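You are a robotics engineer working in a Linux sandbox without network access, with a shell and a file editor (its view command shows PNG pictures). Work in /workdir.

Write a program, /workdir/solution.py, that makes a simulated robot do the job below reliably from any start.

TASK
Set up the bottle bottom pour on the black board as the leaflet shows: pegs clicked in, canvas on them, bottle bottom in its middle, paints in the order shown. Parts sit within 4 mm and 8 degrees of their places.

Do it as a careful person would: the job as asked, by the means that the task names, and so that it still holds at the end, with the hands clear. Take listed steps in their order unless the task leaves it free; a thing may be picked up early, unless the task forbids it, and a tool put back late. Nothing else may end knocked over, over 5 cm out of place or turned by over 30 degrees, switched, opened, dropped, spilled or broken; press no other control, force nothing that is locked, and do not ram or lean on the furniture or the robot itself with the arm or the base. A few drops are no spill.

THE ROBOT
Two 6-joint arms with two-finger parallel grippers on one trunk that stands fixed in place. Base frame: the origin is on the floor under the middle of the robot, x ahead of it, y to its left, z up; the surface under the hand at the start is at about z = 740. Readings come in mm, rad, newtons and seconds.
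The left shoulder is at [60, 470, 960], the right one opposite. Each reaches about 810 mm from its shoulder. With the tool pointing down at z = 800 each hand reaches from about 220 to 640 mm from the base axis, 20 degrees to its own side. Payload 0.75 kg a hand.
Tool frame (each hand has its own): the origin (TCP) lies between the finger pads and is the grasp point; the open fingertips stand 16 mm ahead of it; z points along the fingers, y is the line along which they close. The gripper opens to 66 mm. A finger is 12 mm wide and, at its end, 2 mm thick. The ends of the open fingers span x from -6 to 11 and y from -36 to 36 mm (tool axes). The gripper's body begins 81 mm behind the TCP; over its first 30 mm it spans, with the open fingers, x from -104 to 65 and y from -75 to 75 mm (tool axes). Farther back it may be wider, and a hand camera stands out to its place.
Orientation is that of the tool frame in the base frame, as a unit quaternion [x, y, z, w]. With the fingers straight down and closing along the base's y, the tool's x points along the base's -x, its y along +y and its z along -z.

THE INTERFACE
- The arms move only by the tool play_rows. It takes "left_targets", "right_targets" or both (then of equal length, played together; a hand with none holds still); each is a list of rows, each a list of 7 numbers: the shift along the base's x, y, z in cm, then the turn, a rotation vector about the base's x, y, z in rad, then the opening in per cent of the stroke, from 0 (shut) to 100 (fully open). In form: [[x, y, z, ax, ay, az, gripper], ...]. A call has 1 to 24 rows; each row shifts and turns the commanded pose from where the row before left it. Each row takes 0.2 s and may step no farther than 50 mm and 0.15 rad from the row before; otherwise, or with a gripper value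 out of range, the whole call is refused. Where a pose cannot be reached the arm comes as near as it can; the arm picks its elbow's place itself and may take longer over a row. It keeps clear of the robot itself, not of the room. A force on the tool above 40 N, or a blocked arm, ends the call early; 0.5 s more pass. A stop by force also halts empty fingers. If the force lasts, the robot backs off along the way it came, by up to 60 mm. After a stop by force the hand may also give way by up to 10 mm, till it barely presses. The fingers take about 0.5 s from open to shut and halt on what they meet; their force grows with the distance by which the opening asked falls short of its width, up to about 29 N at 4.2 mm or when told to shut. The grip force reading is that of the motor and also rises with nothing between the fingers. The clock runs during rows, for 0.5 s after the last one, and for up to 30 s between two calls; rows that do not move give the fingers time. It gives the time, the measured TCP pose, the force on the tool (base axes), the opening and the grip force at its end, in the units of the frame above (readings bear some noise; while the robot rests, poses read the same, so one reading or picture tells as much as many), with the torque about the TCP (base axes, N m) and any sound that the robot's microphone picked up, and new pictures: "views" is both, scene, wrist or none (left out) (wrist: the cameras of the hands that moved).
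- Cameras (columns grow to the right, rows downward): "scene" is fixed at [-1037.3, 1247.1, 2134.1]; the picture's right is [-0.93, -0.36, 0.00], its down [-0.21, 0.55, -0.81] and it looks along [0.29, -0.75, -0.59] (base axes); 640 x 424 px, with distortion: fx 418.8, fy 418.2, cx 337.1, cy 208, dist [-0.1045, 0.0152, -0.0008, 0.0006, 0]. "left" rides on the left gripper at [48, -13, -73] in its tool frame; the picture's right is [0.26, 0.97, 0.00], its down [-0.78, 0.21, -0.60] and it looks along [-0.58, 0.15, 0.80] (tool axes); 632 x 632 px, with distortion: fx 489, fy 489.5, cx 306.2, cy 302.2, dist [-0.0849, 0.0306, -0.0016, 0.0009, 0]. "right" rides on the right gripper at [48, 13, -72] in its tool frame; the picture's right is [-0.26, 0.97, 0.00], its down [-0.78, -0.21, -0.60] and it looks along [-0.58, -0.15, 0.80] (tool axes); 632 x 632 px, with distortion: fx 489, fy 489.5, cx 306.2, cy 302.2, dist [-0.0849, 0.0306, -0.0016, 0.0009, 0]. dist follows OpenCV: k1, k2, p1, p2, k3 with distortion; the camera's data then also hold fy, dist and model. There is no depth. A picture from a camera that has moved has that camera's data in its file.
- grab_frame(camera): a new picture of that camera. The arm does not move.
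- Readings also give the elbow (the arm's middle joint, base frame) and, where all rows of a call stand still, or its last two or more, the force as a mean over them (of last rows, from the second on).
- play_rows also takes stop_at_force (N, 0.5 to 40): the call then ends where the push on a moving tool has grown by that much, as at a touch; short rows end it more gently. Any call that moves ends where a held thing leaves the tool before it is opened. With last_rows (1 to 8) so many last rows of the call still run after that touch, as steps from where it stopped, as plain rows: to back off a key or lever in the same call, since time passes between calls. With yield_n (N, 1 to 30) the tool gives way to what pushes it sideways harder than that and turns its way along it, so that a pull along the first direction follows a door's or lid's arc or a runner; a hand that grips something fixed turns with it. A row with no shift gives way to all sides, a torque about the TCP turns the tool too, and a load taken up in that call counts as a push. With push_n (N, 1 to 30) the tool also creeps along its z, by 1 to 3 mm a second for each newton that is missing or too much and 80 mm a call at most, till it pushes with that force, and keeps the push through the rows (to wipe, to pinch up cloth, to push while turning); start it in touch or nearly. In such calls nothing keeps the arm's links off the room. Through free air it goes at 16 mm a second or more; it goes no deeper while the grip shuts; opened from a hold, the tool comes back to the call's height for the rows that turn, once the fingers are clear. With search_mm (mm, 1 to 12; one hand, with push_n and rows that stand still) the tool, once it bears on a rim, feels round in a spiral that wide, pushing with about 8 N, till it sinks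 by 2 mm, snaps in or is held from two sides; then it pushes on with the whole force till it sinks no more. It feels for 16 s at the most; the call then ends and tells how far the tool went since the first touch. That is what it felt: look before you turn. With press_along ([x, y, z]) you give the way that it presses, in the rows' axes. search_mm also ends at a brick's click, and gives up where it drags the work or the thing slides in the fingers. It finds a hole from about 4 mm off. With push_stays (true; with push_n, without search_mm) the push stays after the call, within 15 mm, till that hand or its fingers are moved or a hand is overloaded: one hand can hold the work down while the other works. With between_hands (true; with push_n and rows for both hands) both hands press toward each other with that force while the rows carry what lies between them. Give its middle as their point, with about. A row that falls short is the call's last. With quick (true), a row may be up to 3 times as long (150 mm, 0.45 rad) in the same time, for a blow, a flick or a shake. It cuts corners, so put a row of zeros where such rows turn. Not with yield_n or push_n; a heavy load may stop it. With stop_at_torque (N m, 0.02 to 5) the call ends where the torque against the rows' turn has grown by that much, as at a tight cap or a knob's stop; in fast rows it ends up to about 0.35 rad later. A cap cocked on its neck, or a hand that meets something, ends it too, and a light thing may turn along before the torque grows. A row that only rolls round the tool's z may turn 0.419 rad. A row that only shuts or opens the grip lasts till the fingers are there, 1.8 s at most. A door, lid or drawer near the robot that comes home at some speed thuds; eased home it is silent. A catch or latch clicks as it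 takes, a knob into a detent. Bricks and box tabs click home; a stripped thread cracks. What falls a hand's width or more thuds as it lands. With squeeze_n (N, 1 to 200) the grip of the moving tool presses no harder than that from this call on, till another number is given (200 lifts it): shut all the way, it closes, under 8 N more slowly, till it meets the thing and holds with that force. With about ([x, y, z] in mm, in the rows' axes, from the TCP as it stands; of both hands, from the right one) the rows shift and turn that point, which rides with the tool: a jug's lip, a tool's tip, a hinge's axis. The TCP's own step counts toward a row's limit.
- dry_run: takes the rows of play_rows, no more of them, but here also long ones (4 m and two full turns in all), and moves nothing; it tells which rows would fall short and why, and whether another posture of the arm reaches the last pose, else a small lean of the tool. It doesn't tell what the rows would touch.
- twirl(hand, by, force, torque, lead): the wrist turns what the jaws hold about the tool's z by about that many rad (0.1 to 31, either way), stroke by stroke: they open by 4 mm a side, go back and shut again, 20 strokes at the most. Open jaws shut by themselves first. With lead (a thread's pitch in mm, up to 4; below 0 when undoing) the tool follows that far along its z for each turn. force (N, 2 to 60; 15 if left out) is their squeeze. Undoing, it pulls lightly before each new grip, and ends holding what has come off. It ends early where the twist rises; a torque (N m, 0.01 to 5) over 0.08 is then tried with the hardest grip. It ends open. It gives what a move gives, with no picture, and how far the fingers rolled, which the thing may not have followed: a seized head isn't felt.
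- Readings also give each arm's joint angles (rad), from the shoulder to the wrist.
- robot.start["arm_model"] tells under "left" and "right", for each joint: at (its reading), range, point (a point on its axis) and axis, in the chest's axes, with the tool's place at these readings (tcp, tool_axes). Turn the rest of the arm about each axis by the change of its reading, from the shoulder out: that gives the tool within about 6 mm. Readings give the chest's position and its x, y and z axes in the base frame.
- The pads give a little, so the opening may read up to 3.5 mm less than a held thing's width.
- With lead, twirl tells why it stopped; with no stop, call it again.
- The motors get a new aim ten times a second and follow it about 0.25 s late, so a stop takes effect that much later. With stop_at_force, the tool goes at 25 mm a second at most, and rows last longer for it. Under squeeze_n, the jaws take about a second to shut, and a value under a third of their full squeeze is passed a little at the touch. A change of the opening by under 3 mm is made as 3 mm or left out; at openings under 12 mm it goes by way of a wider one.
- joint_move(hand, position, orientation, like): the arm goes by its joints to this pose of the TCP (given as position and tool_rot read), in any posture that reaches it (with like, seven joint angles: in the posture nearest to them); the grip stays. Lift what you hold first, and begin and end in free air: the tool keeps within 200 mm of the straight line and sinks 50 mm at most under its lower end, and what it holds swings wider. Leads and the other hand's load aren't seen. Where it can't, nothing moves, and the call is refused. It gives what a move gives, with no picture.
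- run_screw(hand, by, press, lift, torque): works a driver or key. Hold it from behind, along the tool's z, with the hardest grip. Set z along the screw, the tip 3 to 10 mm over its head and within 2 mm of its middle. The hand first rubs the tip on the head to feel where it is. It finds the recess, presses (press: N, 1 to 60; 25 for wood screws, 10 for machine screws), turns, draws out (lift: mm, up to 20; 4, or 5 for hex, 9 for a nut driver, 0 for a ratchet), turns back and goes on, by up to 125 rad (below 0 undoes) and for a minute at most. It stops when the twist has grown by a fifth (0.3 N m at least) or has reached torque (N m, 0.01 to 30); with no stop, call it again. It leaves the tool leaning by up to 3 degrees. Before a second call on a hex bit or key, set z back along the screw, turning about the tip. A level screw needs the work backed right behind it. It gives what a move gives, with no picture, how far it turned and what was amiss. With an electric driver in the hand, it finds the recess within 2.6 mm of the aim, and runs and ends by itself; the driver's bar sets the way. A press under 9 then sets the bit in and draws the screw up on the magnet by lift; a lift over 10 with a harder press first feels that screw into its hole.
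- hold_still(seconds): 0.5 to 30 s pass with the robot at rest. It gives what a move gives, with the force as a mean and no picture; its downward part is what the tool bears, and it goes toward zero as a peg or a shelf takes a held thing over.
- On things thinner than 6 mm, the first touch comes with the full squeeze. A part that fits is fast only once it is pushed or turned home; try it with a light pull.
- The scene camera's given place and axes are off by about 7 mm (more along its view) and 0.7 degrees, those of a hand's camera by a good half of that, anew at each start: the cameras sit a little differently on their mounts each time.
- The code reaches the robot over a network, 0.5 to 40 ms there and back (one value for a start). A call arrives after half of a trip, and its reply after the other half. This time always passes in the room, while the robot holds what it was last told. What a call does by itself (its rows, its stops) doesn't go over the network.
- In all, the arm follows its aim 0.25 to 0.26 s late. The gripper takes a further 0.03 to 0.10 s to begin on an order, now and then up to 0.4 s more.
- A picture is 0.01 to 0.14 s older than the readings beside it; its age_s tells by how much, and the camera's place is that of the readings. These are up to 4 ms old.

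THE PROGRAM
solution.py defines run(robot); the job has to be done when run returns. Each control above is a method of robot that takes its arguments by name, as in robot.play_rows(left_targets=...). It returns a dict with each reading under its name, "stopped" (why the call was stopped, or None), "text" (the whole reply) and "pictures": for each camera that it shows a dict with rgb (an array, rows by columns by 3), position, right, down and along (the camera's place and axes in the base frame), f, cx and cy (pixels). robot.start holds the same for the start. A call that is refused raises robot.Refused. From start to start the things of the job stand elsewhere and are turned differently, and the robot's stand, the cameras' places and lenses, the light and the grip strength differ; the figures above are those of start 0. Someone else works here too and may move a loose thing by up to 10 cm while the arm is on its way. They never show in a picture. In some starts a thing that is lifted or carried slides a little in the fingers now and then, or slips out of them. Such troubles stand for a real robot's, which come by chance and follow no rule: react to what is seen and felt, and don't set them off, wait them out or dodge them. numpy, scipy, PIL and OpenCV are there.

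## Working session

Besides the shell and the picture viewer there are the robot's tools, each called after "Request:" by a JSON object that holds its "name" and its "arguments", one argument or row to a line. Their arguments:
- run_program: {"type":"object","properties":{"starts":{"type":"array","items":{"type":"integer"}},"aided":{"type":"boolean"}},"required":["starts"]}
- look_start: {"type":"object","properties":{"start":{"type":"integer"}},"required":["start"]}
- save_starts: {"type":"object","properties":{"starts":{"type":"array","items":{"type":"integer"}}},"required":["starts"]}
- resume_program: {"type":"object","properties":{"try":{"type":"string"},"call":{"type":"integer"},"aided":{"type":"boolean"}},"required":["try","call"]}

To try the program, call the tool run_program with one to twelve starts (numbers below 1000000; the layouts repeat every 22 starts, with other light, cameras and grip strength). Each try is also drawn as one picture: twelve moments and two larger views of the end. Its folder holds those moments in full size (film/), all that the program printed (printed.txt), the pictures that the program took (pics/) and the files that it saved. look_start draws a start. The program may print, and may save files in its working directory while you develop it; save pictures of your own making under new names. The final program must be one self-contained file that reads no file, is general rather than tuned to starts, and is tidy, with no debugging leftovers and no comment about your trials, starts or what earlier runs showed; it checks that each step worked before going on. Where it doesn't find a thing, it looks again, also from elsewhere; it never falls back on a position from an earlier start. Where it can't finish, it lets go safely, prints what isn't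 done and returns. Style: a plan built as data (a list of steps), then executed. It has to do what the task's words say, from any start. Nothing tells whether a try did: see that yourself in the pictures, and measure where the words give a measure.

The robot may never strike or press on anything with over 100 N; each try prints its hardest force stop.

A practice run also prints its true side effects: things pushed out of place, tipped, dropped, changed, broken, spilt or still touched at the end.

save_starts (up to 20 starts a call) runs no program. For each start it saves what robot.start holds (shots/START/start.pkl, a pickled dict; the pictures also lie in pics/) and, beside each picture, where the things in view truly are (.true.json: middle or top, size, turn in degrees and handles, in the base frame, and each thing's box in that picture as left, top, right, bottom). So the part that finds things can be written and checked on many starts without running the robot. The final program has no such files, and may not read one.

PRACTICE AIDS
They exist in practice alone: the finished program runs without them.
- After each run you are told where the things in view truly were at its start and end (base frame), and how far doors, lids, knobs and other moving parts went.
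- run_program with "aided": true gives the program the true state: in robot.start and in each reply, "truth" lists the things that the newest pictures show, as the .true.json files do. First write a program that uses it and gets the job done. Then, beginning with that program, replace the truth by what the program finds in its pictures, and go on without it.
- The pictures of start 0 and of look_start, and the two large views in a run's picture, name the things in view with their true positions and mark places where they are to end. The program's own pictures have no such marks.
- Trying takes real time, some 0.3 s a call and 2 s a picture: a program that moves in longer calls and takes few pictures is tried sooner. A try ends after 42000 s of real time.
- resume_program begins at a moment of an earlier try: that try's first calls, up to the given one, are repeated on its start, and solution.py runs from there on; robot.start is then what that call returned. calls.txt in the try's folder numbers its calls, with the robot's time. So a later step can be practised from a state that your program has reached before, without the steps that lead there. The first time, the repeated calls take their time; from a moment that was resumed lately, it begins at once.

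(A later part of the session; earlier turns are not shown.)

```bash
cd /workdir; cat runs/023_start0/dev.txt | cut -c1-220
```

```text
 plan peg 3 left g35 tilt 10 cost 1.7 -> left g35 tilt 0 cost 0.5 [312. -12. 770.]
  v0 confirm True [-0.0 -0.1 -0.8 | -1.0 -3.1 1.4] 49/49
  #319 shut gap 33.9
  v1 in hand [-1.4 -0.0 1.6 | 1.0 0.0 0.4] 31/33 gap 33.9
  v2 in hand [0.3 -0.1 -0.4 | 0.3 -0.0 0.2] 33/33 gap 33.9
  v3 confirm False [0.1 3.2 0.0 | -0.0 0.3 6.6] 5/49
  v5 located [311.3   5.  770.6] lean 89
 plan peg 3 right g19 tilt 26 cost 1.2 -> right g19 tilt 65 cost 0.8 GOAL
  v6 confirm True [0.2 -0.5 -0.2 | -0.0 -0.4 -0.1] 47/47
  #351 shut gap 17.1
  v7 in hand [0.6 0.0 -0.3 | -0.1 -0.4 0.2] 34/34 gap 17.1
  v8 in hand [-0.2 -0.0 0.6 | 0.2 0.3 -0.4] 32/34 gap 17.1
  #362 press 8 [-0.2 -0.1  3.4] F[-3. -3. 16.]
   #363 None heard: snap
  #363 press 15 [-0.5 -0.1  0.4] F[-2. -2. 22.]
  v9 confirm True [1.0 0.4 0.5 | 0.0 0.7 -0.0] 26/26
miss [1.2 0. ]
== checkpoint peg 3 call 367
 plan peg 4 left g19 tilt 25 cost 0.1 -> left g19 tilt 65 cost 0.4 GOAL
  v10 confirm True [0.4 0.2 -0.4 | -0.0 0.1 -0.3] 49/50
  #379 shut gap 17.1
  v11 in hand [0.4 -0.1 0.7 | -0.1 -0.6 0.2] 33/33 gap 17.1
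  v12 in hand [-0.3 -0.0 0.4 | -0.0 -0.2 0.1] 33/33 gap 17.1
  #389 press 8 [-0.   0.3  3.5] F[-4.  6. 20.]
  #390 press 15 [-0.1  0.2  1.2] F[-2.  3. 20.]
   #391 None heard: snap
  #391 press 22 [-0.1  0.2 -0.2] F[-1.  3. 25.]
  v13 confirm True [0.3 -0.3 -0.2 | 1.3 1.3 -0.0] 22/22
miss [0.4 0. ]
== checkpoint peg 4 call 395
 plan canvas left g17 tilt 66 cost 2.2 -> left g17 tilt 64 cost 2.4 GOAL
  v14 confirm False [4.9 -5.4 -1.4 | -0.2 -0.7 1.9] 29/36
  v16 located [495.9 249.7 785.3] lean 0
 plan canvas left g17 tilt 66 cost 2.2 -> left g17 tilt 64 cost 2.4 GOAL
  v17 confirm False [5.4 -7.0 -0.2 | -0.9 0.9 -2.0] 34/34
  v19 located [496.1 249.8 785.2] lean 0
 plan canvas left g17 tilt 66 cost 2.2 -> left g17 tilt 64 cost 2.4 GOAL
  v20 confirm False [4.9 -6.7 -0.4 | -0.9 1.0 -1.8] 36/36
  v22 located [495.6 249.5 785.5] lean 0
 plan canvas left g17 tilt 66 cost 2.2 -> left g17 tilt 64 cost 2.4 GOAL
  v23 confirm False [5.0 -6.2 -0.5 | -0.9 0.8 -1.6] 36/37
  v25 located [496.  249.5 785.7] lean 0
miss [317.1   0. ]
== checkpoint canvas call 454
 plan bottle bottom right g57 tilt 0 cost 0.0 -> right g57 tilt 0 cost 0.0 GOAL
  v26 confirm True [-0.5 0.3 -0.1 | 0.1 -1.2 -0.1] 43/47
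  #465 shut gap 55.2
  v27 in hand [-1.1 -0.0 0.7 | -0.3 -1.0 0.4] 24/44 gap 55.2
  v28 in hand [-0.3 -0.2 0.3 | 0.3 -2.5 -0.5] 32/44 gap 55.2
  v29 confirm False [-3.7 -1.8 -0.0 | -0.9 1.6 -16.4] 6/47
  v31 located [384.1 -45.4 773.8] lean 1
 plan bottle bottom right g57 tilt 1 cost 0.0 -> right g57 tilt 0 cost 0.0 GOAL
  v32 confirm True [0.3 0.7 -0.0 | 0.8 -0.9 -0.2] 40/46
  #493 shut gap 54.0
  v33 in hand [1.7 -0.3 -1.0 | -0.6 5.2 1.7] 28/41 gap 54.0
  v34 in hand [0.2 0.0 -0.3 | 0.0 0.4 0.2] 29/41 gap 54.0
  v35 confirm False [-1.6 1.2 0.0 | -0.8 -3.7 -3.7] 8/46
  v37 located [386.2 -45.  773.6] lean 0
 plan bottle bottom right g57 tilt 0 cost 0.0 -> right g57 tilt 0 cost 0.0 GOAL
  v38 confirm True [0.0 -0.5 -0.0 | -0.6 0.1 0.0] 43/47
  #524 shut gap 54.9
  v39 in hand [-0.6 -0.9 -1.2 | -0.1 -0.8 0.2] 29/41 gap 54.9
  v40 in hand [-0.6 -0.0 0.6 | -0.0 -1.1 -0.4] 31/44 gap 54.9
  v41 confirm False [-0.4 -0.3 0.0 | -0.3 0.4 -10.6] 7/48
  v43 located [383.7 -45.1 773.8] lean 1
 plan bottle bottom right g57 tilt 1 cost 0.0 -> right g57 tilt 0 cost 0.0 GOAL
  v44 confirm True [0.4 0.9 -0.0 | 0.5 -1.5 -0.4] 40/47
  #552 shut gap 54.6
  v45 in hand [-0.1 -0.8 0.3 | -0.2 -1.5 0.2] 31/44 gap 54.6
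  v46 in hand [-0.7 -0.3 1.2 | -0.6 -1.1 -0.5] 34/44 gap 54.6
  v47 confirm False [-2.3 0.6 -0.0 | -3.2 3.3 -15.7] 7/49
  v49 located [383.6 -45.4 773.8] lean 1
miss [40.7  0. ]
== checkpoint bottle bottom call 571
 plan navy paint right g42 tilt 38 cost 0.3 -> right g42 tilt 46 cost 1.7 GOAL
  v50 confirm True [0.7 -0.2 -0.7 | 0.1 -0.0 -0.4] 39/47
  #581 shut gap 40.6
  v51 in hand [-1.8 0.1 1.0 | -0.5 -3.1 -0.5] 39/49 gap 40.6
  v52 in hand [0.2 -0.1 1.2 | -0.0 1.9 -0.1] 33/44 gap 40.6
  v53 confirm True [0.4 -1.2 -0.1 | -1.0 0.7 0.0] 51/56
miss [1.3 0. ]
== checkpoint navy paint call 596
 plan white paint right g47 tilt 38 cost 0.4 -> right g47 tilt 38 cost 0.4 GOAL
  v54 confirm True [0.6 -0.1 -0.1 | 0.0 0.2 0.0] 26/27
  #606 shut gap 45.1
  v55 in hand [-1.7 -0.2 0.6 | 0.1 -2.2 -0.0] 30/37 gap 45.1
  v56 in hand [0.7 0.4 -0.7 | -0.6 -1.3 0.4] 30/38 gap 45.1
  v57 confirm True [-1.1 -1.3 -0.3 | -0.6 0.4 0.0] 28/28
miss [1.7 0. ]
== checkpoint white paint call 621
 plan turquoise paint right g47 tilt 30 cost 0.1 -> right g47 tilt 30 cost 0.1 GOAL
  v58 confirm True [0.6 -0.5 -0.1 | -1.2 -1.0 0.0] 53/57
  #635 approach err [4.2 -4.1 15.6 | -0.0 -1.3 -0.9]
  #636 shut gap 0.0
Traceback (most recent call last):
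  File "solution.py", line 1787, in run
    body(robot, w)
    ~~~~^^^^^^^^^^
  File "solution.py", line 1825, in body
    w.advance(step)
    ~~~~~~~~~^^^^^^
  File "solution.py", line 1704, in advance
    if not self.take(part, source):
           ~~~~~~~~~^^^^^^^^^^^^^^
  File "solution.py", line 1612, in take
    raise Trouble(f'the fingers missed the {part.name}')
<run_path>.Trouble: the fingers missed the turquoise paint
```

```bash
cd /workdir && ls && wc -l p/*.py d/*.py && cat build.sh res.sh
```

```text
__pycache__
bfit.py
build.sh
cal.py
cal2.py
calchk.py
calx.py
calx2.py
d
dev.py
fing.py
fing2.py
lib.py
mont.py
old
p
pics
recal.py
res.sh
runs
shots
show.py
solution.py
start0
t1.py
t2.py
t3.py
t4.py
tab.py
tab2.py
tc.py
v
world.py
  118 p/10_geometry.py
  103 p/20_body.py
  231 p/30_view.py
   44 p/40_board.py
  255 p/42_shapes.py
  247 p/50_arm.py
   57 p/60_calibrate.py
  373 p/70_parts.py
  144 p/80_lookout.py
  165 p/85_worker.py
   22 d/bigcal.py
    8 d/body.py
    9 d/e1.py
   15 d/e2.py
   46 d/log.py
    7 d/setup.py
   37 d/survey.py
   27 d/trace.py
 1908 total
#!/bin/bash
# build.sh [dev files...]: solution.py = p/*.py + dev files
cd /workdir; cat p/*.py > solution.py; for f in "$@"; do cat d/$f.py >> solution.py; done; python -m py_compile solution.py && wc -l solution.py
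#!/bin/bash
# res.sh RUN STATE dev...: solution.py that restores a checkpoint
cd /workdir; r=$1; s=$2; shift 2; ./build.sh log body "$@" >/dev/null
python - <<PY
import base64,pickle
b=open('runs/$r/state_$s.pkl','rb').read()
open('solution.py','a').write("\nSTATE = pickle.loads(base64.b64decode(%r))\n"%base64.b64encode(b))
print('call',pickle.loads(b)['n'])
PY
```

```bash
cd /workdir && cat p/10_geometry.py p/20_body.py p/30_view.py
```

```text
"""Sets up the bottle bottom pour: pegs, canvas, bottle bottom and paints on the black board.

The arms first calibrate themselves on the markings of the board. Every part is then found by
fitting its outline to pictures of the hand cameras, brought to its place and looked at again.
Lengths are in mm, angles in rad; a pose is a 4 x 4 matrix in the calibrated base frame.
"""
import copy
import itertools
import math
from dataclasses import dataclass, field

import cv2
import numpy as np
from scipy.optimize import least_squares
from scipy.spatial.transform import Rotation


class Trouble(Exception):
    """Something did not go as planned; the step looks again and has another go."""


# ------------------------------------------------------------------------------ geometry

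X, Y, Z = np.eye(3)
rad = np.radians


def turn(axis, angle):
    """Pose turned about axis 0, 1 or 2. An array of angles gives an array of poses."""
    angle = np.asarray(angle, float)
    i, j = (axis + 1) % 3, (axis + 2) % 3
    pose = np.zeros(angle.shape + (4, 4))
    pose[..., axis, axis] = pose[..., 3, 3] = 1
    pose[..., i, i] = pose[..., j, j] = np.cos(angle)
    pose[..., j, i] = np.sin(angle)
    pose[..., i, j] = -np.sin(angle)
    return pose


def shift(x=0.0, y=0.0, z=0.0):
    """Pose shifted by x, y, z. Arrays give an array of poses."""
    offset = np.stack(np.broadcast_arrays(x, y, z), -1)
    pose = np.zeros(offset.shape[:-1] + (4, 4)) + np.eye(4)
    pose[..., :3, 3] = offset
    return pose


def make_pose(rotation, position):
    pose = shift(*position)
    pose[:3, :3] = rotation
    return pose


def twist(vector):
    """Pose from a shift and a rotation vector."""
    return make_pose(Rotation.from_rotvec(vector[3:]).as_matrix(), vector[:3])


def difference(a, b):
    """Shift and rotation vector, in base axes, that take pose b to pose a."""
    rotation = Rotation.from_matrix(a[:3, :3] @ b[:3, :3].T)
    return np.r_[a[:3, 3] - b[:3, 3], rotation.as_rotvec()]


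def displaced(pose, step):
    """The pose shifted and turned about its own origin, in base axes."""
    return make_pose(twist(step)[:3, :3] @ pose[:3, :3], pose[:3, 3] + step[:3])


def inverse(pose):
    return np.linalg.inv(pose)


def carry(pose, points):
    """Points given in the frame of a pose (or of many poses), in the frame outside it."""
    return np.asarray(points, float) @ np.swapaxes(pose[..., :3, :3], -1, -2) + (
        pose[..., None, :3, 3] if pose.ndim > 2 else pose[:3, 3])


def norm(vector):
    return np.linalg.norm(vector, axis=-1)


def unit(vector):
    return vector / np.maximum(norm(vector), 1e-9)[..., None]


def wrap(angle, period=2 * math.pi):
    return (angle + period / 2) % period - period / 2


def heading(vector):
    return math.atan2(vector[1], vector[0])


def lean(pose):
    """Angle between the z axis of a pose and the vertical."""
    return math.acos(np.clip(pose[2, 2], -1, 1))


def grid(*axes):
    """All combinations of the values on the axes, as one flat array per axis."""
    return [axis.ravel() for axis in np.meshgrid(*axes, indexing='ij')]


def circle(radius, count, z=0.0):
    angles = np.arange(count) * 2 * math.pi / count
    return np.stack([radius * np.cos(angles), radius * np.sin(angles), np.full(count, z)], 1)


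DOWNWARD = turn(1, math.pi)


def pointing(azimuth, tilt, roll=0.0):
    """Orientation with z down, tilted toward an azimuth and then rolled about z."""
    return turn(2, azimuth) @ turn(1, -np.asarray(tilt)) @ DOWNWARD @ turn(2, roll)


# ------------------------------------------------------------------------------ the robot's body

SHOULDERS = {'left': (60, 470, 960), 'right': (60, -470, 960)}
SIDES = {'left': 1, 'right': -1}
JOINT_SLOTS = [0, 1, 3, 4, 5, 6]
JOINT_SIGNS = {'left': np.array([-1, 1, 1, -1, 1, -1]), 'right': np.ones(6)}
JOINT_RANGES = np.array([[-3.054, -1.815, 0.035, -3.054, -1.832, -3.054],
                         [3.054, 1.221, 3.106, 3.054, 2.199, 3.054]])
JOINT_AXES = [2, 1, 1, 2, 1, 2]
ELBOW_OFFSET, LINK, HAND = 60.0, 300.0, 199.7
STROKE = 66.0
FINGERTIP = 16.0


def joint_frames(q):
    """Frames of the six joints and of the tool, seen from the shoulder."""
    links = [shift(), shift(ELBOW_OFFSET, 0, LINK), shift(z=LINK), shift(), shift(), shift(z=HAND)]
    frames, pose = [], np.eye(4)
    for j, (axis, link) in enumerate(zip(JOINT_AXES, links)):
        pose = pose @ turn(axis, q[..., j])
        frames.append(pose)
        pose = pose @ link
    return frames + [pose]


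def jacobian(q):
    """How the tool shifts and turns with each joint."""
    *frames, tool = joint_frames(q)
    axes = np.stack([frame[..., :3, axis] for frame, axis in zip(frames, JOINT_AXES)], -2)
    levers = np.stack([(tool - frame)[..., :3, 3] for frame in frames], -2)
    return np.swapaxes(np.concatenate([np.cross(axes, levers), axes], -1), -1, -2)


def joint_angles(tool, bend):
    """Angles for tool poses seen from the shoulder, with the wrist bent to side +1 or -1."""
    wrist = tool[..., :3, 3] - HAND * tool[..., :3, 2]
    upper, kink = math.hypot(ELBOW_OFFSET, LINK), math.atan2(ELBOW_OFFSET, LINK)
    cosine = (norm(wrist) ** 2 - upper ** 2 - LINK ** 2) / (2 * upper * LINK)
    elbow = np.arccos(np.where(abs(cosine) < 1, cosine, np.nan))
    waist = np.arctan2(wrist[..., 1], wrist[..., 0])
    shoulder = (np.arctan2(norm(wrist[..., :2]), wrist[..., 2]) - kink
                - np.arctan2(LINK * np.sin(elbow), upper + LINK * np.cos(elbow)))
    m = np.swapaxes(turn(2, waist) @ turn(1, shoulder + elbow + kink), -1, -2) @ tool
    return np.stack([waist, shoulder, elbow + kink,
                     np.arctan2(bend * m[..., 1, 2], bend * m[..., 0, 2]),
                     bend * np.arccos(np.clip(m[..., 2, 2], -1, 1)),
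                     np.arctan2(bend * m[..., 2, 1], -bend * m[..., 2, 0])], -1)


# Sections of a finger: z, least and greatest x, and y of its two faces beyond half the gap.
FINGER = np.array([[16, -2, 8, 0, 2.5], [8, -5, 10, 0.7, 6], [0, -7.5, 11.5, 1.5, 9],
                   [-10, -11, 13.5, 2.5, 13.5], [-20, -14.5, 15.5, 3, 17.5],
                   [-30, -18, 17.5, 4, 22], [-40, -21, 20, 5, 26], [-54, -25, 25, 5, 32],
                   [-70, -22, 22, 4, 33]])
# The rest of the hand as balls: x, y, z and radius.
PALM = np.array([(x, y, -91, 16) for x in (-9, 9) for y in range(-63, 64, 18)]
                + [(x, y, z, 12) for x, z in ((-94, -106), (-72, -132), (-68, -112), (-88, -122))
                   for y in (-14, 14)]
                + [(55, y, -82, 13) for y in (-13, 13)]
                + [(34, 0, -92, 14), (-45, 0, -125, 22), (0, 0, -125, 38), (0, 0, -160, 48),
                   (0, 0, -200, 42)], float)


def finger_corners(gap, side):
    return np.array([(x, side * (gap / 2 + y), z) for z, x0, x1, y0, y1 in FINGER
                     for x in (x0, (x0 + x1) / 2, x1) for y in (y0, y1)])


def hand_balls(gap):
    """The hand at a finger gap as balls; far from the tips they are given a little extra room."""
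    corners = np.vstack([finger_corners(gap, 1), finger_corners(gap, -1)])
    return np.vstack([np.c_[corners, np.clip((8 - corners[:, 2]) / 20, 0, 3)], PALM])


@dataclass
class Block:
    """An obstacle: a box, or a cylinder about z, centred on a pose."""
    pose: np.ndarray
    half: tuple
    round: bool = False

    def distance(self, points):
        local = abs((points - self.pose[:3, 3]) @ self.pose[:3, :3])
        if self.round:
            outside = [np.hypot(local[..., 0], local[..., 1]) - self.half[0]]
        else:
            outside = [local[..., 0] - self.half[0], local[..., 1] - self.half[1]]
        outside = np.array(outside + [local[..., 2] - self.half[2]])
        return np.sqrt((np.maximum(outside, 0) ** 2).sum(0)) + np.minimum(outside.max(0), 0)


def clearance(points, radii, blocks):
    """Least distance from each set of balls (sets by balls by 3) to the blocks."""
    least = np.full(len(points), 200.0)
    middles = points.mean(1)
    spreads = (norm(points - middles[:, None]) + radii).max(1)
    for block in blocks:
        near = block.distance(middles) - spreads < least
        if near.any():
            least[near] = np.minimum(least[near], (block.distance(points[near]) - radii).min(1))
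    return least


# ------------------------------------------------------------------------------ pictures

def nominal_mount(hand):
    """Pose of a hand's camera (x right, y down, z ahead) in the tool frame, as designed."""
    side = SIDES[hand]
    return (shift(48.2, -12.7 * side, -72) @ turn(2, rad(165.15) * side) @ turn(1, rad(36.64))
            @ turn(2, rad(-90)))


def sample(image, pixels):
    """Values of a float image at pixel places; NaN outside of it."""
    flat = np.nan_to_num(pixels, nan=-9).reshape(-1, 2).astype(np.float32)
    padded = np.vstack([flat, np.zeros((-len(flat) % 1024 or 1024, 2), np.float32)])
    values = cv2.remap(image, padded.reshape(-1, 1024, 2), None, cv2.INTER_LINEAR,
                       borderMode=cv2.BORDER_CONSTANT, borderValue=(np.nan,) * 4)
    tail = image.shape[2:]
    return values.reshape(-1, *tail)[:len(flat)].reshape(pixels.shape[:-1] + tail)


class View:
    """A picture of a hand camera with the pose that it was taken from."""

    def __init__(self, picture, tool, mount, gap):
        self.rgb = np.asarray(picture['rgb'], np.uint8)
        self.lens = np.array([[picture['f'], 0, picture['cx']],
                              [0, picture.get('fy', picture['f']), picture['cy']], [0, 0, 1]])
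        self.distortion = np.array(picture.get('dist', np.zeros(5)), float)
        self.tool, self.pose, self.gap = tool, tool @ mount, gap
        self.layers = {}
        hidden = np.zeros(self.rgb.shape[:2], np.uint8)
        for side in (1, -1):
            corners = self.project(carry(tool, finger_corners(gap, side)[:48]), clip=False)
            cv2.fillConvexPoly(hidden, cv2.convexHull(corners.round().astype(np.int32)), 1)
        self.fingers = cv2.dilate(hidden, np.ones((7, 7), np.uint8)) > 0

    @property
    def eye(self):
        return self.pose[:3, 3]

    def from_tool(self):
        """The same view, placed in the tool's frame."""
        view = copy.copy(self)
        view.tool, view.pose = np.eye(4), inverse(self.tool) @ self.pose
        return view

    def project(self, points, clip=True):
        """Pixel places of points; NaN for those far outside the field of view."""
        local = (np.asarray(points, float) - self.eye) @ self.pose[:3, :3]
        depth = np.maximum(local[..., 2], 1e-3)
        x, y = local[..., 0] / depth, local[..., 1] / depth
        k1, k2, p1, p2 = self.distortion[:4]
        square = np.minimum(x * x + y * y, 1.4)
        radial = 1 + k1 * square + k2 * square ** 2
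        bent = np.stack([x * radial + 2 * p1 * x * y + p2 * (square + 2 * x * x),
                         y * radial + p1 * (square + 2 * y * y) + 2 * p2 * x * y], -1)
        pixels = bent * self.lens[[0, 1], [0, 1]] + self.lens[:2, 2]
        return np.where((square < 1.4)[..., None], pixels, np.nan) if clip else pixels

    def rays(self, pixels):
        flat = np.asarray(pixels, float).reshape(-1, 1, 2)
        ideal = cv2.undistortPoints(flat, self.lens, self.distortion).reshape(-1, 2)
        return unit(np.c_[ideal, np.ones(len(ideal))]) @ self.pose[:3, :3].T

    def on_level(self, pixels, z):
        """Where the rays through pixels meet the level plane at height z."""
        rays = self.rays(pixels)
        return self.eye + rays * ((z - self.eye[2]) / np.minimum(rays[:, 2:], -1e-3))

    def layer(self, paint):
        """The float image paint(rgb), with NaN where the fingers hide the scene."""
        if paint not in self.layers:
            image = np.array(paint(self.rgb.astype(np.float32)), np.float32)
            image[self.fingers] = np.nan
            self.layers[paint] = image
        return self.layers[paint]

    def read(self, paint, points):
        return sample(self.layer(paint), self.project(points))


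def paleness(rgb):
    return rgb.min(2)


def level_grid(centre, reach, step):
    """Points of a square, level grid: rows run along y, columns along x."""
    ticks = np.arange(-reach, reach + step / 2, step)
    x, y = np.meshgrid(ticks, ticks)
    return np.stack([x, y, 0 * x], -1) + centre


# ------------------------------------------------------------------------------ fitting outlines

@dataclass
class Outline:
    """Points on the contours of a thing, in its frame, with the directions across them.

    A width above 0 marks a bright line of that width; 0 an edge with the thing on the inner side.
    """
    points: np.ndarray
    across: np.ndarray
    along: np.ndarray
    width: np.ndarray

    def __add__(self, other):
        return Outline(*(np.concatenate(pair) for pair in zip(vars(self).values(),
                                                              vars(other).values())))

    def __getitem__(self, index):
        return Outline(*(part[index] for part in vars(self).values()))

    def at(self, pose):
        rotation = pose[:3, :3].T
        return Outline(carry(pose, self.points), self.across @ rotation, self.along @ rotation,
                       self.width)


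def ring(radius, count, z=0.0, width=0.0):
    outward = circle(1, count)
    return Outline(circle(radius, count, z), outward, np.cross(Z, outward), np.full(count, width))


def rectangle(half_x, half_y, count, width=0.0):
    spread = np.linspace(-0.93, 0.93, count)[:, None]
    sides = []
    for outward, along, out, half in ((X, Y, half_x, half_y), (Y, X, half_y, half_x)):
        for sign in (1, -1):
            sides.append(Outline(sign * out * outward + spread * half * along,
                                 np.tile(sign * outward, (count, 1)), np.tile(along, (count, 1)),
                                 np.full(count, width)))
    return sum(sides[1:], sides[0])


def image_normals(view, outline):
    """Pixels of an outline, its outward normals in the picture, and pixels per mm across it."""
    pixels = view.project(outline.points)
    normals = unit(view.project(outline.points + 0.1 * outline.along) - pixels)[:, ::-1] * [1, -1]
    scale = ((view.project(outline.points + 0.1 * outline.across) - pixels) * normals).sum(1) * 10
    return pixels, normals * np.where(scale < 0, -1, 1)[:, None], abs(scale)


def snap(view, outline, paint, span, contrast):
    """Seeks each point of an outline across it, up to span mm away, in a layer of the view.

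    Returns the indices of the points found, their pixels, the normals there, and how many of the
    points were in sight.
    """
    pixels, normals, scale = image_normals(view, outline)
    reach = np.clip(span * view.lens[0, 0] / norm(outline.points - view.eye), 2.0, 45.0)
    flank = np.clip(np.nan_to_num(outline.width * scale) / 2 + 2, 2, 10)
    edge = outline.width == 0
    flank = np.round(np.where(edge, 1.5, flank) * 2).astype(int)
    half, pad = int(2 * reach.max()) + 3, flank.max()
    steps = np.arange(-half - pad, half + pad + 1) / 2
    profiles = sample(view.layer(paint), pixels[:, None] + steps[:, None] * normals[:, None])
    rows, columns = np.arange(len(pixels))[:, None], np.arange(pad, pad + 2 * half + 1)
    inner = profiles[rows, columns - flank[:, None]]
    outer = profiles[rows, columns + flank[:, None]]
    if profiles.ndim == 3:
        response = norm(inner - outer)
    else:
        response = np.where(edge[:, None], inner - outer,
                            profiles[rows, columns] - np.maximum(inner, outer))
    offsets = steps[columns]
    in_sight = np.isfinite(response[:, half])
    response = np.nan_to_num(response)
    weighted = response * np.clip(1 - 0.6 * (offsets / reach[:, None]) ** 2, 0, None)
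    best = np.where(abs(offsets) <= reach[:, None], weighted, 0).argmax(1)
    peak = response[rows[:, 0], best]
    around = abs(np.arange(len(offsets)) - best[:, None]) <= flank[:, None] + 1
    weights = np.clip(response - peak[:, None] / 2, 0, None) * around
    found = np.flatnonzero(in_sight & (peak > contrast))
    shifts = (weights[found] @ offsets) / weights[found].sum(1)
    return found, pixels[found] + shifts[:, None] * normals[found], normals[found], in_sight.sum()


@dataclass
class Fit:
    """The pose that fits best, and how many outline points in sight agree with it."""
    pose: np.ndarray
    hits: int
    in_sight: int
    points: np.ndarray
    spread: np.ndarray

    @property
    def share(self):
        return self.hits / max(self.in_sight, 1)


def fit_outline(views, outline_for, pose, freedom, spans, paint, contrast, floor=-math.inf):
    """Moves a pose until the outline lies on what the views show.

    outline_for(eye) gives the outline as seen from a place in the thing's frame. freedom holds
    how far the pose may be expected to shift and turn, in base axes. Nothing shows below floor.
    """
    start, freedom = pose, np.array(freedom, float)
    for span in spans:
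        matches, in_sight = [], 0
        for view in views:
            outline = outline_for(carry(inverse(pose), view.eye))
            outline = outline[carry(pose, outline.points)[:, 2] > floor]
            if not len(outline.points):
                continue
            found, pixels, normals, count = snap(view, outline.at(pose), paint, span, contrast)
            in_sight += count
            if len(found):
                matches.append((view, outline.points[found], pixels, normals))
        if not matches:
            return Fit(start, 0, in_sight, np.zeros((0, 3)), freedom)
        for _ in range(4):
            rows, misses, tolerances = [], [], []
            for view, points, pixels, normals in matches:
                points = carry(pose, points)
                here = view.project(points, clip=False)
                slope = np.stack([((view.project(points + 0.1 * axis, clip=False) - here)
                                   * normals).sum(1) * 10 for axis in np.eye(3)], 1)
                rows.append(np.c_[slope, np.cross(points - pose[:3, 3], slope)] * freedom)
                misses.append(((pixels - here) * normals).sum(1))
                tolerances.append(np.maximum(norm(slope) * span / 3, 0.6))
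            rows, misses, tolerances = map(np.concatenate, (rows, misses, tolerances))
            weights = 1 / (tolerances ** 2 + misses ** 2)
            information = rows.T @ (rows * weights[:, None]) + np.eye(6)
            pull = rows.T @ (weights * misses) - difference(pose, start) / np.maximum(freedom, 1e-6)
            pose = displaced(pose, np.linalg.solve(information, pull) * freedom)
    agree = abs(misses) < np.maximum(tolerances * 1.5, 1.2)
    points = np.concatenate([match[1] for match in matches])[agree]
    return Fit(pose, int(agree.sum()), int(in_sight), points,
               np.sqrt(np.diag(np.linalg.inv(information))) * freedom)
```

```bash
cd /workdir && cat p/40_board.py p/42_shapes.py
```

```text
# ------------------------------------------------------------------------------ the black board

TABLE = 740.0
BOARD_TOP, BOARD_HALF = 761.0, 150.0
SQUARE_MIDDLE = np.array([0, -50.0, 0])
HOLES = [SQUARE_MIDDLE + (62 * u, 62 * v, 0) for v in (1, -1) for u in (1, -1)]
SOCKETS = [np.array([58.0 * k, 102, 0]) for k in range(-2, 3)]
MARKINGS = sum([ring(5.7, 12, width=1.5).at(shift(*hole)) for hole in HOLES]
               + [ring(21.1, 24, width=1.5).at(shift(*socket)) for socket in SOCKETS],
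               rectangle(78.1, 78.1, 30, width=2.5).at(shift(*SQUARE_MIDDLE)))


def seek_markings(view, guess, yaws):
    """Coarse pose of the board: its white lines are matched in a top view of the picture."""
    step, reach, size = 2.0, 360, 200
    plan = view.read(paleness, level_grid([*guess[:2, 3], BOARD_TOP], reach, step))
    known = np.isfinite(plan)
    lines = cv2.morphologyEx(np.where(known, plan, 255), cv2.MORPH_TOPHAT, np.ones((5, 5)))
    lines = np.clip(lines - 6, 0, 30) * cv2.erode(known.astype(np.uint8), np.ones((5, 5)))
    lines = cv2.GaussianBlur(lines, (0, 0), 1.2)
    lines -= cv2.GaussianBlur(lines, (0, 0), 5)
    best = (-math.inf,)
    for scale, yaw in itertools.product((0.93, 0.965, 1, 1.035, 1.07), yaws):
        stencil = np.zeros((size, size), np.float32)
        dots = np.round(carry(turn(2, yaw), MARKINGS.points) * scale / step + size / 2).astype(int)
        stencil[dots[:, 1], dots[:, 0]] = 1
        _, score, _, corner = cv2.minMaxLoc(cv2.matchTemplate(lines, stencil, cv2.TM_CCORR))
        best = max(best, (score, scale, yaw, corner))
    _, scale, yaw, corner = best
    seen = np.r_[guess[:2, 3] + (np.array(corner) + size / 2) * step - reach, BOARD_TOP]
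    return shift(*(view.eye + (seen - view.eye) / scale)) @ turn(2, yaw)


def fit_markings(views, guess, freedom, spans=(7, 5, 3, 1.5, 1.5)):
    return fit_outline(views, lambda eye: MARKINGS, guess, freedom, spans, paleness, 12)


def board_as_seen(view, guess, yaw_doubt):
    """The pose at which one view sees the board, free in all six ways, or None."""
    yaws = heading(guess[:, 0]) + np.arange(-yaw_doubt, yaw_doubt + 0.01, rad(2.5))
    fit = fit_markings([view], seek_markings(view, guess, yaws), [30, 30, 30, 0.2, 0.2, 0.2])
    return fit if fit.hits > 110 and fit.share > 0.7 else None


# ------------------------------------------------------------------------------ shapes

class Lathe:
    """A shape turned about z, given by the z and the radius of its profile's corners."""

    def __init__(self, profile, spacing, disc=0.0):
        self.profile = np.array(profile, float)
        self.spacing, self.disc = spacing, disc
        self.bottom, self.top = self.profile[[0, -1], 0]
        self.radius = self.profile[:, 1].max()

    def radius_at(self, z):
        return np.interp(z, *self.profile.T, left=-1, right=-1)

    def block(self, pose):
        return Block(pose, (self.radius, self.radius, self.top), round=True)

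    def balls(self):
        """Small balls on the surface: x, y, z and radius."""
        levels = np.union1d(self.profile[:, 0], np.linspace(self.bottom, self.top, 5))
        points = np.vstack([circle(self.radius_at(z), 12, z) for z in levels])
        return np.c_[points, np.zeros(len(points))]

    def outline(self, eye):
        """The silhouette as seen from the eye, and the disc on top where it shows."""
        corners = np.vstack([(self.bottom, 0), self.profile, (self.top, 0)])
        slopes = np.diff(corners, axis=0)
        parts = [ring(self.disc, 24, self.top)] if self.disc and eye[2] > self.top + 40 else []
        for (z, radius), before, after in zip(self.profile, slopes, slopes[1:]):
            rim = ring(radius, math.ceil(2 * math.pi * radius / self.spacing), z)
            faces = [unit(rise * rim.across - flare * Z) for rise, flare in (before, after)]
            facing = [((eye - rim.points) * face).sum(1) > 0 for face in faces]
            rim.across = unit(faces[0] + faces[1])
            parts.append(rim[facing[0] != facing[1]])
            rise, flare = after
            cosine = (radius + flare * (eye[2] - z) / max(rise, 1e-6)) / max(norm(eye[:2]), 1e-6)
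            count = int(rise / self.spacing)
            for sign in (1, -1) if count and abs(cosine) < 1 else ():
                outward = turn(2, heading(eye) + sign * math.acos(cosine))[:3, 0]
                along = rise * Z + flare * outward
                points = z * Z + radius * outward + np.outer(np.arange(count) + 0.5, along) / count
                parts.append(Outline(points, np.tile(outward, (count, 1)),
                                     np.tile(unit(along), (count, 1)), np.zeros(count)))
        outline = sum(parts[1:], parts[0])
        rays = outline.points + 0.6 * outline.across + np.multiply.outer(
            np.linspace(-1, 1, 31) * 2 * self.top, unit(eye - outline.points))
        covered = (norm(rays[..., :2]) < self.radius_at(rays[..., 2])).any(0)
        return outline[~covered | (outline.points[:, 2] == self.top) & (outline.across[:, 2] == 0)]


class Dome(Lathe):
    """The bottle bottom, which is told by the five dark lines in its grooves."""

    def __init__(self):
        super().__init__([(-12.5, 28.5), (-2, 28), (7, 24), (12.5, 17)], 5)
        out = np.arange(4, 24.1, 2)
        groove = Outline(np.c_[out, 0 * out, 7.3 - out ** 3 / 1200], np.tile(Y, (len(out), 1)),
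                         unit(X - np.outer(out ** 2 / 400, Z)), np.full(len(out), 2.5))
        self.star = sum((groove.at(turn(2, rad(72 * k))) for k in range(1, 5)), groove)

    def outline(self, eye):
        facing = (np.cross(self.star.along, self.star.across) * unit(eye - self.star.points)).sum(1)
        return self.star[facing > 0.45]


class Slab:
    """A box, given by half its size. Its outline has the inner edges only if these show."""

    def __init__(self, half, spacing, inner_edges):
        self.half, self.inner_edges = np.array(half, float), inner_edges
        self.bottom, self.top = -self.half[2], self.half[2]
        edges = []
        for k, a, b in itertools.product(range(3), (1, -1), (1, -1)):
            along, first, second = np.roll(np.eye(3), -k, 0) * [[1], [a], [b]]
            count = int(2 * half[k] / spacing)
            steps = ((np.arange(count) + 0.5) / max(count, 1) * 2 - 1)[:, None]
            edges.append((Outline((first + second + steps * along) * self.half,
                                  np.tile(unit(first + second), (count, 1)),
                                  np.tile(along, (count, 1)), np.zeros(count)),
                          np.tile([first, second], (count, 1, 1))))
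        self.edges = sum((edge for edge, _ in edges[1:]), edges[0][0])
        self.faces = np.concatenate([faces for _, faces in edges])

    def block(self, pose):
        return Block(pose, self.half)

    def balls(self):
        return np.c_[self.edges.points, np.zeros(len(self.faces))]

    def outline(self, eye):
        facing = ((eye - self.edges.points)[:, None] * self.faces).sum(2) > 0
        return self.edges[facing.any(1) if self.inner_edges else facing[:, 0] != facing[:, 1]]


PEG = Lathe([(-17.5, 3.2), (-16.5, 4), (-6.501, 4), (-6.5, 9.5), (11.5, 9.5), (17.5, 7.5)], 2.5)
POT = Lathe([(-26, 17.5), (19.999, 22), (20, 23.5), (26, 23.5)], 5, disc=18)
PLAIN_POT = Lathe(POT.profile, 5)
DOME = Dome()
CANVAS = Slab((75, 75, 8.5), 8, True)
TRAY = Slab((150, 110, 4.5), 15, False)


# ------------------------------------------------------------------------------ colours

def tint(strong, weak):
    """A layer that tells how far some colour channels outshine the others, from 0 to 255."""
    def paint(rgb):
        high, low = rgb[..., strong], rgb[..., weak]
        return 255 * (high.min(-1) - low.max(-1)) / (high.max(-1) + 10)
    return paint


def colours(rgb):
    return rgb


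def darkness(rgb):
    return -rgb[..., 1]


def brightness(rgb):
    """Paleness in per cent of the picture's median."""
    return 100 * paleness(rgb) / (np.median(paleness(rgb)) + 1)


def whiteness(rgb):
    """How much paler each spot is than its surroundings."""
    pale = np.log(paleness(rgb) + 10)
    around = cv2.medianBlur(cv2.resize(paleness(rgb), None, fx=0.125, fy=0.125).astype(np.uint8), 25)
    return 400 * (pale - np.log(cv2.resize(around, pale.shape[::-1]) + 10.0))


def red_light(rgb):
    return np.maximum(rgb[..., 0] - 1.15 * rgb[..., 1:].max(-1), 0)


redness, woodenness, blueness = tint([0], [1, 2]), tint([0], [2]), tint([1, 2], [0])
# Each paint with the layer that shows it and the value above which it does.
PAINTS = {'navy': (tint([2], [0, 1]), 65), 'white': (whiteness, 30), 'green': (tint([1], [0, 2]), 40),
          'turquoise': (blueness, 50), 'yellow': (tint([0, 1], [2]), 115)}


# ------------------------------------------------------------------------------ seeking

def vote(views, paint, threshold, points):
    """For each point, the share of the views in which a layer lies above the threshold there."""
    values = np.array([view.read(paint, points) for view in views])
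    return (values > threshold).sum(0) / (np.isfinite(values).sum(0) + 1)


def spots(views, paint, threshold, points, count):
    """The points of a grid around which the views agree on a patch of a layer, the best first."""
    votes = cv2.GaussianBlur(vote(views, paint, threshold, points), (0, 0), 2)
    peaks = (votes == cv2.dilate(votes, np.ones((7, 7)))) & (votes > 0.17)
    return points[peaks][np.argsort(-votes[peaks])][:count]


def seek_outline(views, outline_for, poses, offsets, paint, blur, contrast):
    """Tries each pose at all offsets. Returns the best place for each, the best of them first."""
    results = []
    for pose in poses:
        scores = np.zeros(len(offsets))
        for view in views:
            outline = outline_for(carry(inverse(pose), view.eye)).at(pose)
            _, normals, _ = image_normals(view, outline)
            steps = normals * (blur * view.lens[0, 0] / norm(outline.points - view.eye))[:, None]
            pixels = view.project(outline.points + offsets[:, None])
            inner, outer = (sample(view.layer(paint), pixels + k * steps) for k in (-1, 1))
            if outline.width.any():
                inner, outer = sample(view.layer(paint), pixels), np.maximum(inner, outer)
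            change = inner - outer
            response = np.clip(norm(change) if change.ndim == 3 else change, 0, 3 * contrast)
            scores += np.nansum(response - contrast, 1) / max(len(steps), 1)
        results.append((scores.max(), shift(*offsets[scores.argmax()]) @ pose))
    return [pose for _, pose in sorted(results, key=lambda result: -result[0])]


def offsets_within(reach, step, heights=(0,)):
    ticks = np.arange(-reach, reach + step / 2, step)
    return np.stack(grid(ticks, ticks, heights), 1)


def showing(views, point, count=5):
    """The views that have a point in sight, the nearest first."""
    views = [view for view in views if np.isfinite(view.read(paleness, np.array([point]))[0])]
    return sorted(views, key=lambda view: norm(view.eye - point))[:count]


def best_fit(fits):
    return max(fits, key=lambda fit: fit.hits / (fit.in_sight + 15))


def lying(point, tilt, count):
    return shift(*point) @ turn(2, np.arange(count) * 2 * math.pi / count) @ turn(1, tilt)


def scan(views, outline_for, centre, reach, yaws, paint, contrast):
    """The likeliest level poses of a large thing anywhere within reach of a place."""
    tiles = level_grid(centre, max(round(reach / 100 - 0.5), 0) * 100, 100).reshape(-1, 3)
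    poses = [shift(*tile) @ turn(2, yaw) for tile in tiles for yaw in yaws]
    poses = seek_outline(views, outline_for, poses, offsets_within(50, 12.5), paint, 9, contrast)
    poses = [pose @ turn(2, rad(more)) for pose in poses[:4] for more in (-4, 0, 4)]
    return seek_outline(views, outline_for, poses, offsets_within(9, 3), paint, 3, contrast)[:4]


def find_trays(views):
    """Poses of the wooden boards that the parts lie on and around."""
    trays = []
    for spot in spots(views, woodenness, 50, level_grid([500, 0, TABLE + TRAY.top], 700, 25), 3):
        near = showing(views, spot, 7)
        poses = scan(near, TRAY.outline, spot, 150, rad(np.arange(0, 180, 10)), woodenness, 25)
        fit = best_fit(fit_outline(near, TRAY.outline, pose, [6, 6, 0.5, 0, 0, 0.1], (6, 4, 2, 2),
                                   woodenness, 25) for pose in poses)
        wood = vote(near, woodenness, 50, carry(fit.pose, level_grid(TRAY.top * Z, 100, 20))).mean()
        if fit.share > 0.45 and wood > 0.3 and all(norm(fit.pose[:3, 3] - tray[:3, 3]) > 200
                                                   for tray in trays):
            trays.append(fit.pose)
    return trays


# The leaflet's frame lies on the table under the middle of its lower edge, with y toward its back.
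# Its last picture shows the finished board from above.
SHEET = turn(0, rad(60)) @ shift(y=155)
PLAN_VIEW, PLAN_SCALE = SHEET @ shift(126.3, -84.8), 0.3433


def plan_outline(eye):
    pale = sum((ring(8, 10).at(shift(*socket * PLAN_SCALE)) for socket in SOCKETS),
               rectangle(26, 26, 8).at(shift(y=-17.8)))
    pale.across = -pale.across
    return (rectangle(51.5, 51.5, 14) + pale).at(PLAN_VIEW)


def find_leaflet(views):
    outline = plan_outline(None)
    poses = scan(views, lambda eye: outline, [700, 0, TABLE], 350, rad(np.arange(-120, -59, 10)),
                 darkness, 25)
    fit = best_fit(fit_outline(views, lambda eye: outline, pose, [8, 8, 1, 0, 0, 0.1],
                               (5, 3, 2, 1.5), darkness, 25) for pose in poses)
    return fit if fit.share > 0.7 and fit.hits > 90 else None


def paint_order(views, leaflet):
    """The paints as the leaflet shows them in the sockets, or None if the views don't tell."""
    order = []
    for socket in SOCKETS:
        disc = carry(leaflet @ PLAN_VIEW, circle(2.5, 6) + socket * PLAN_SCALE)
        seen = np.concatenate([view.read(colours, disc) for view in views])
        seen = seen[np.isfinite(seen[:, 0])]
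        if not len(seen):
            return None
        strength = {paint: layer(np.median(seen, 0)) / threshold
                    for paint, (layer, threshold) in PAINTS.items() if paint != 'white'}
        order.append(max(strength, key=strength.get) if max(strength.values()) > 0.6 else 'white')
    return order if len(set(order)) == len(order) else None
```

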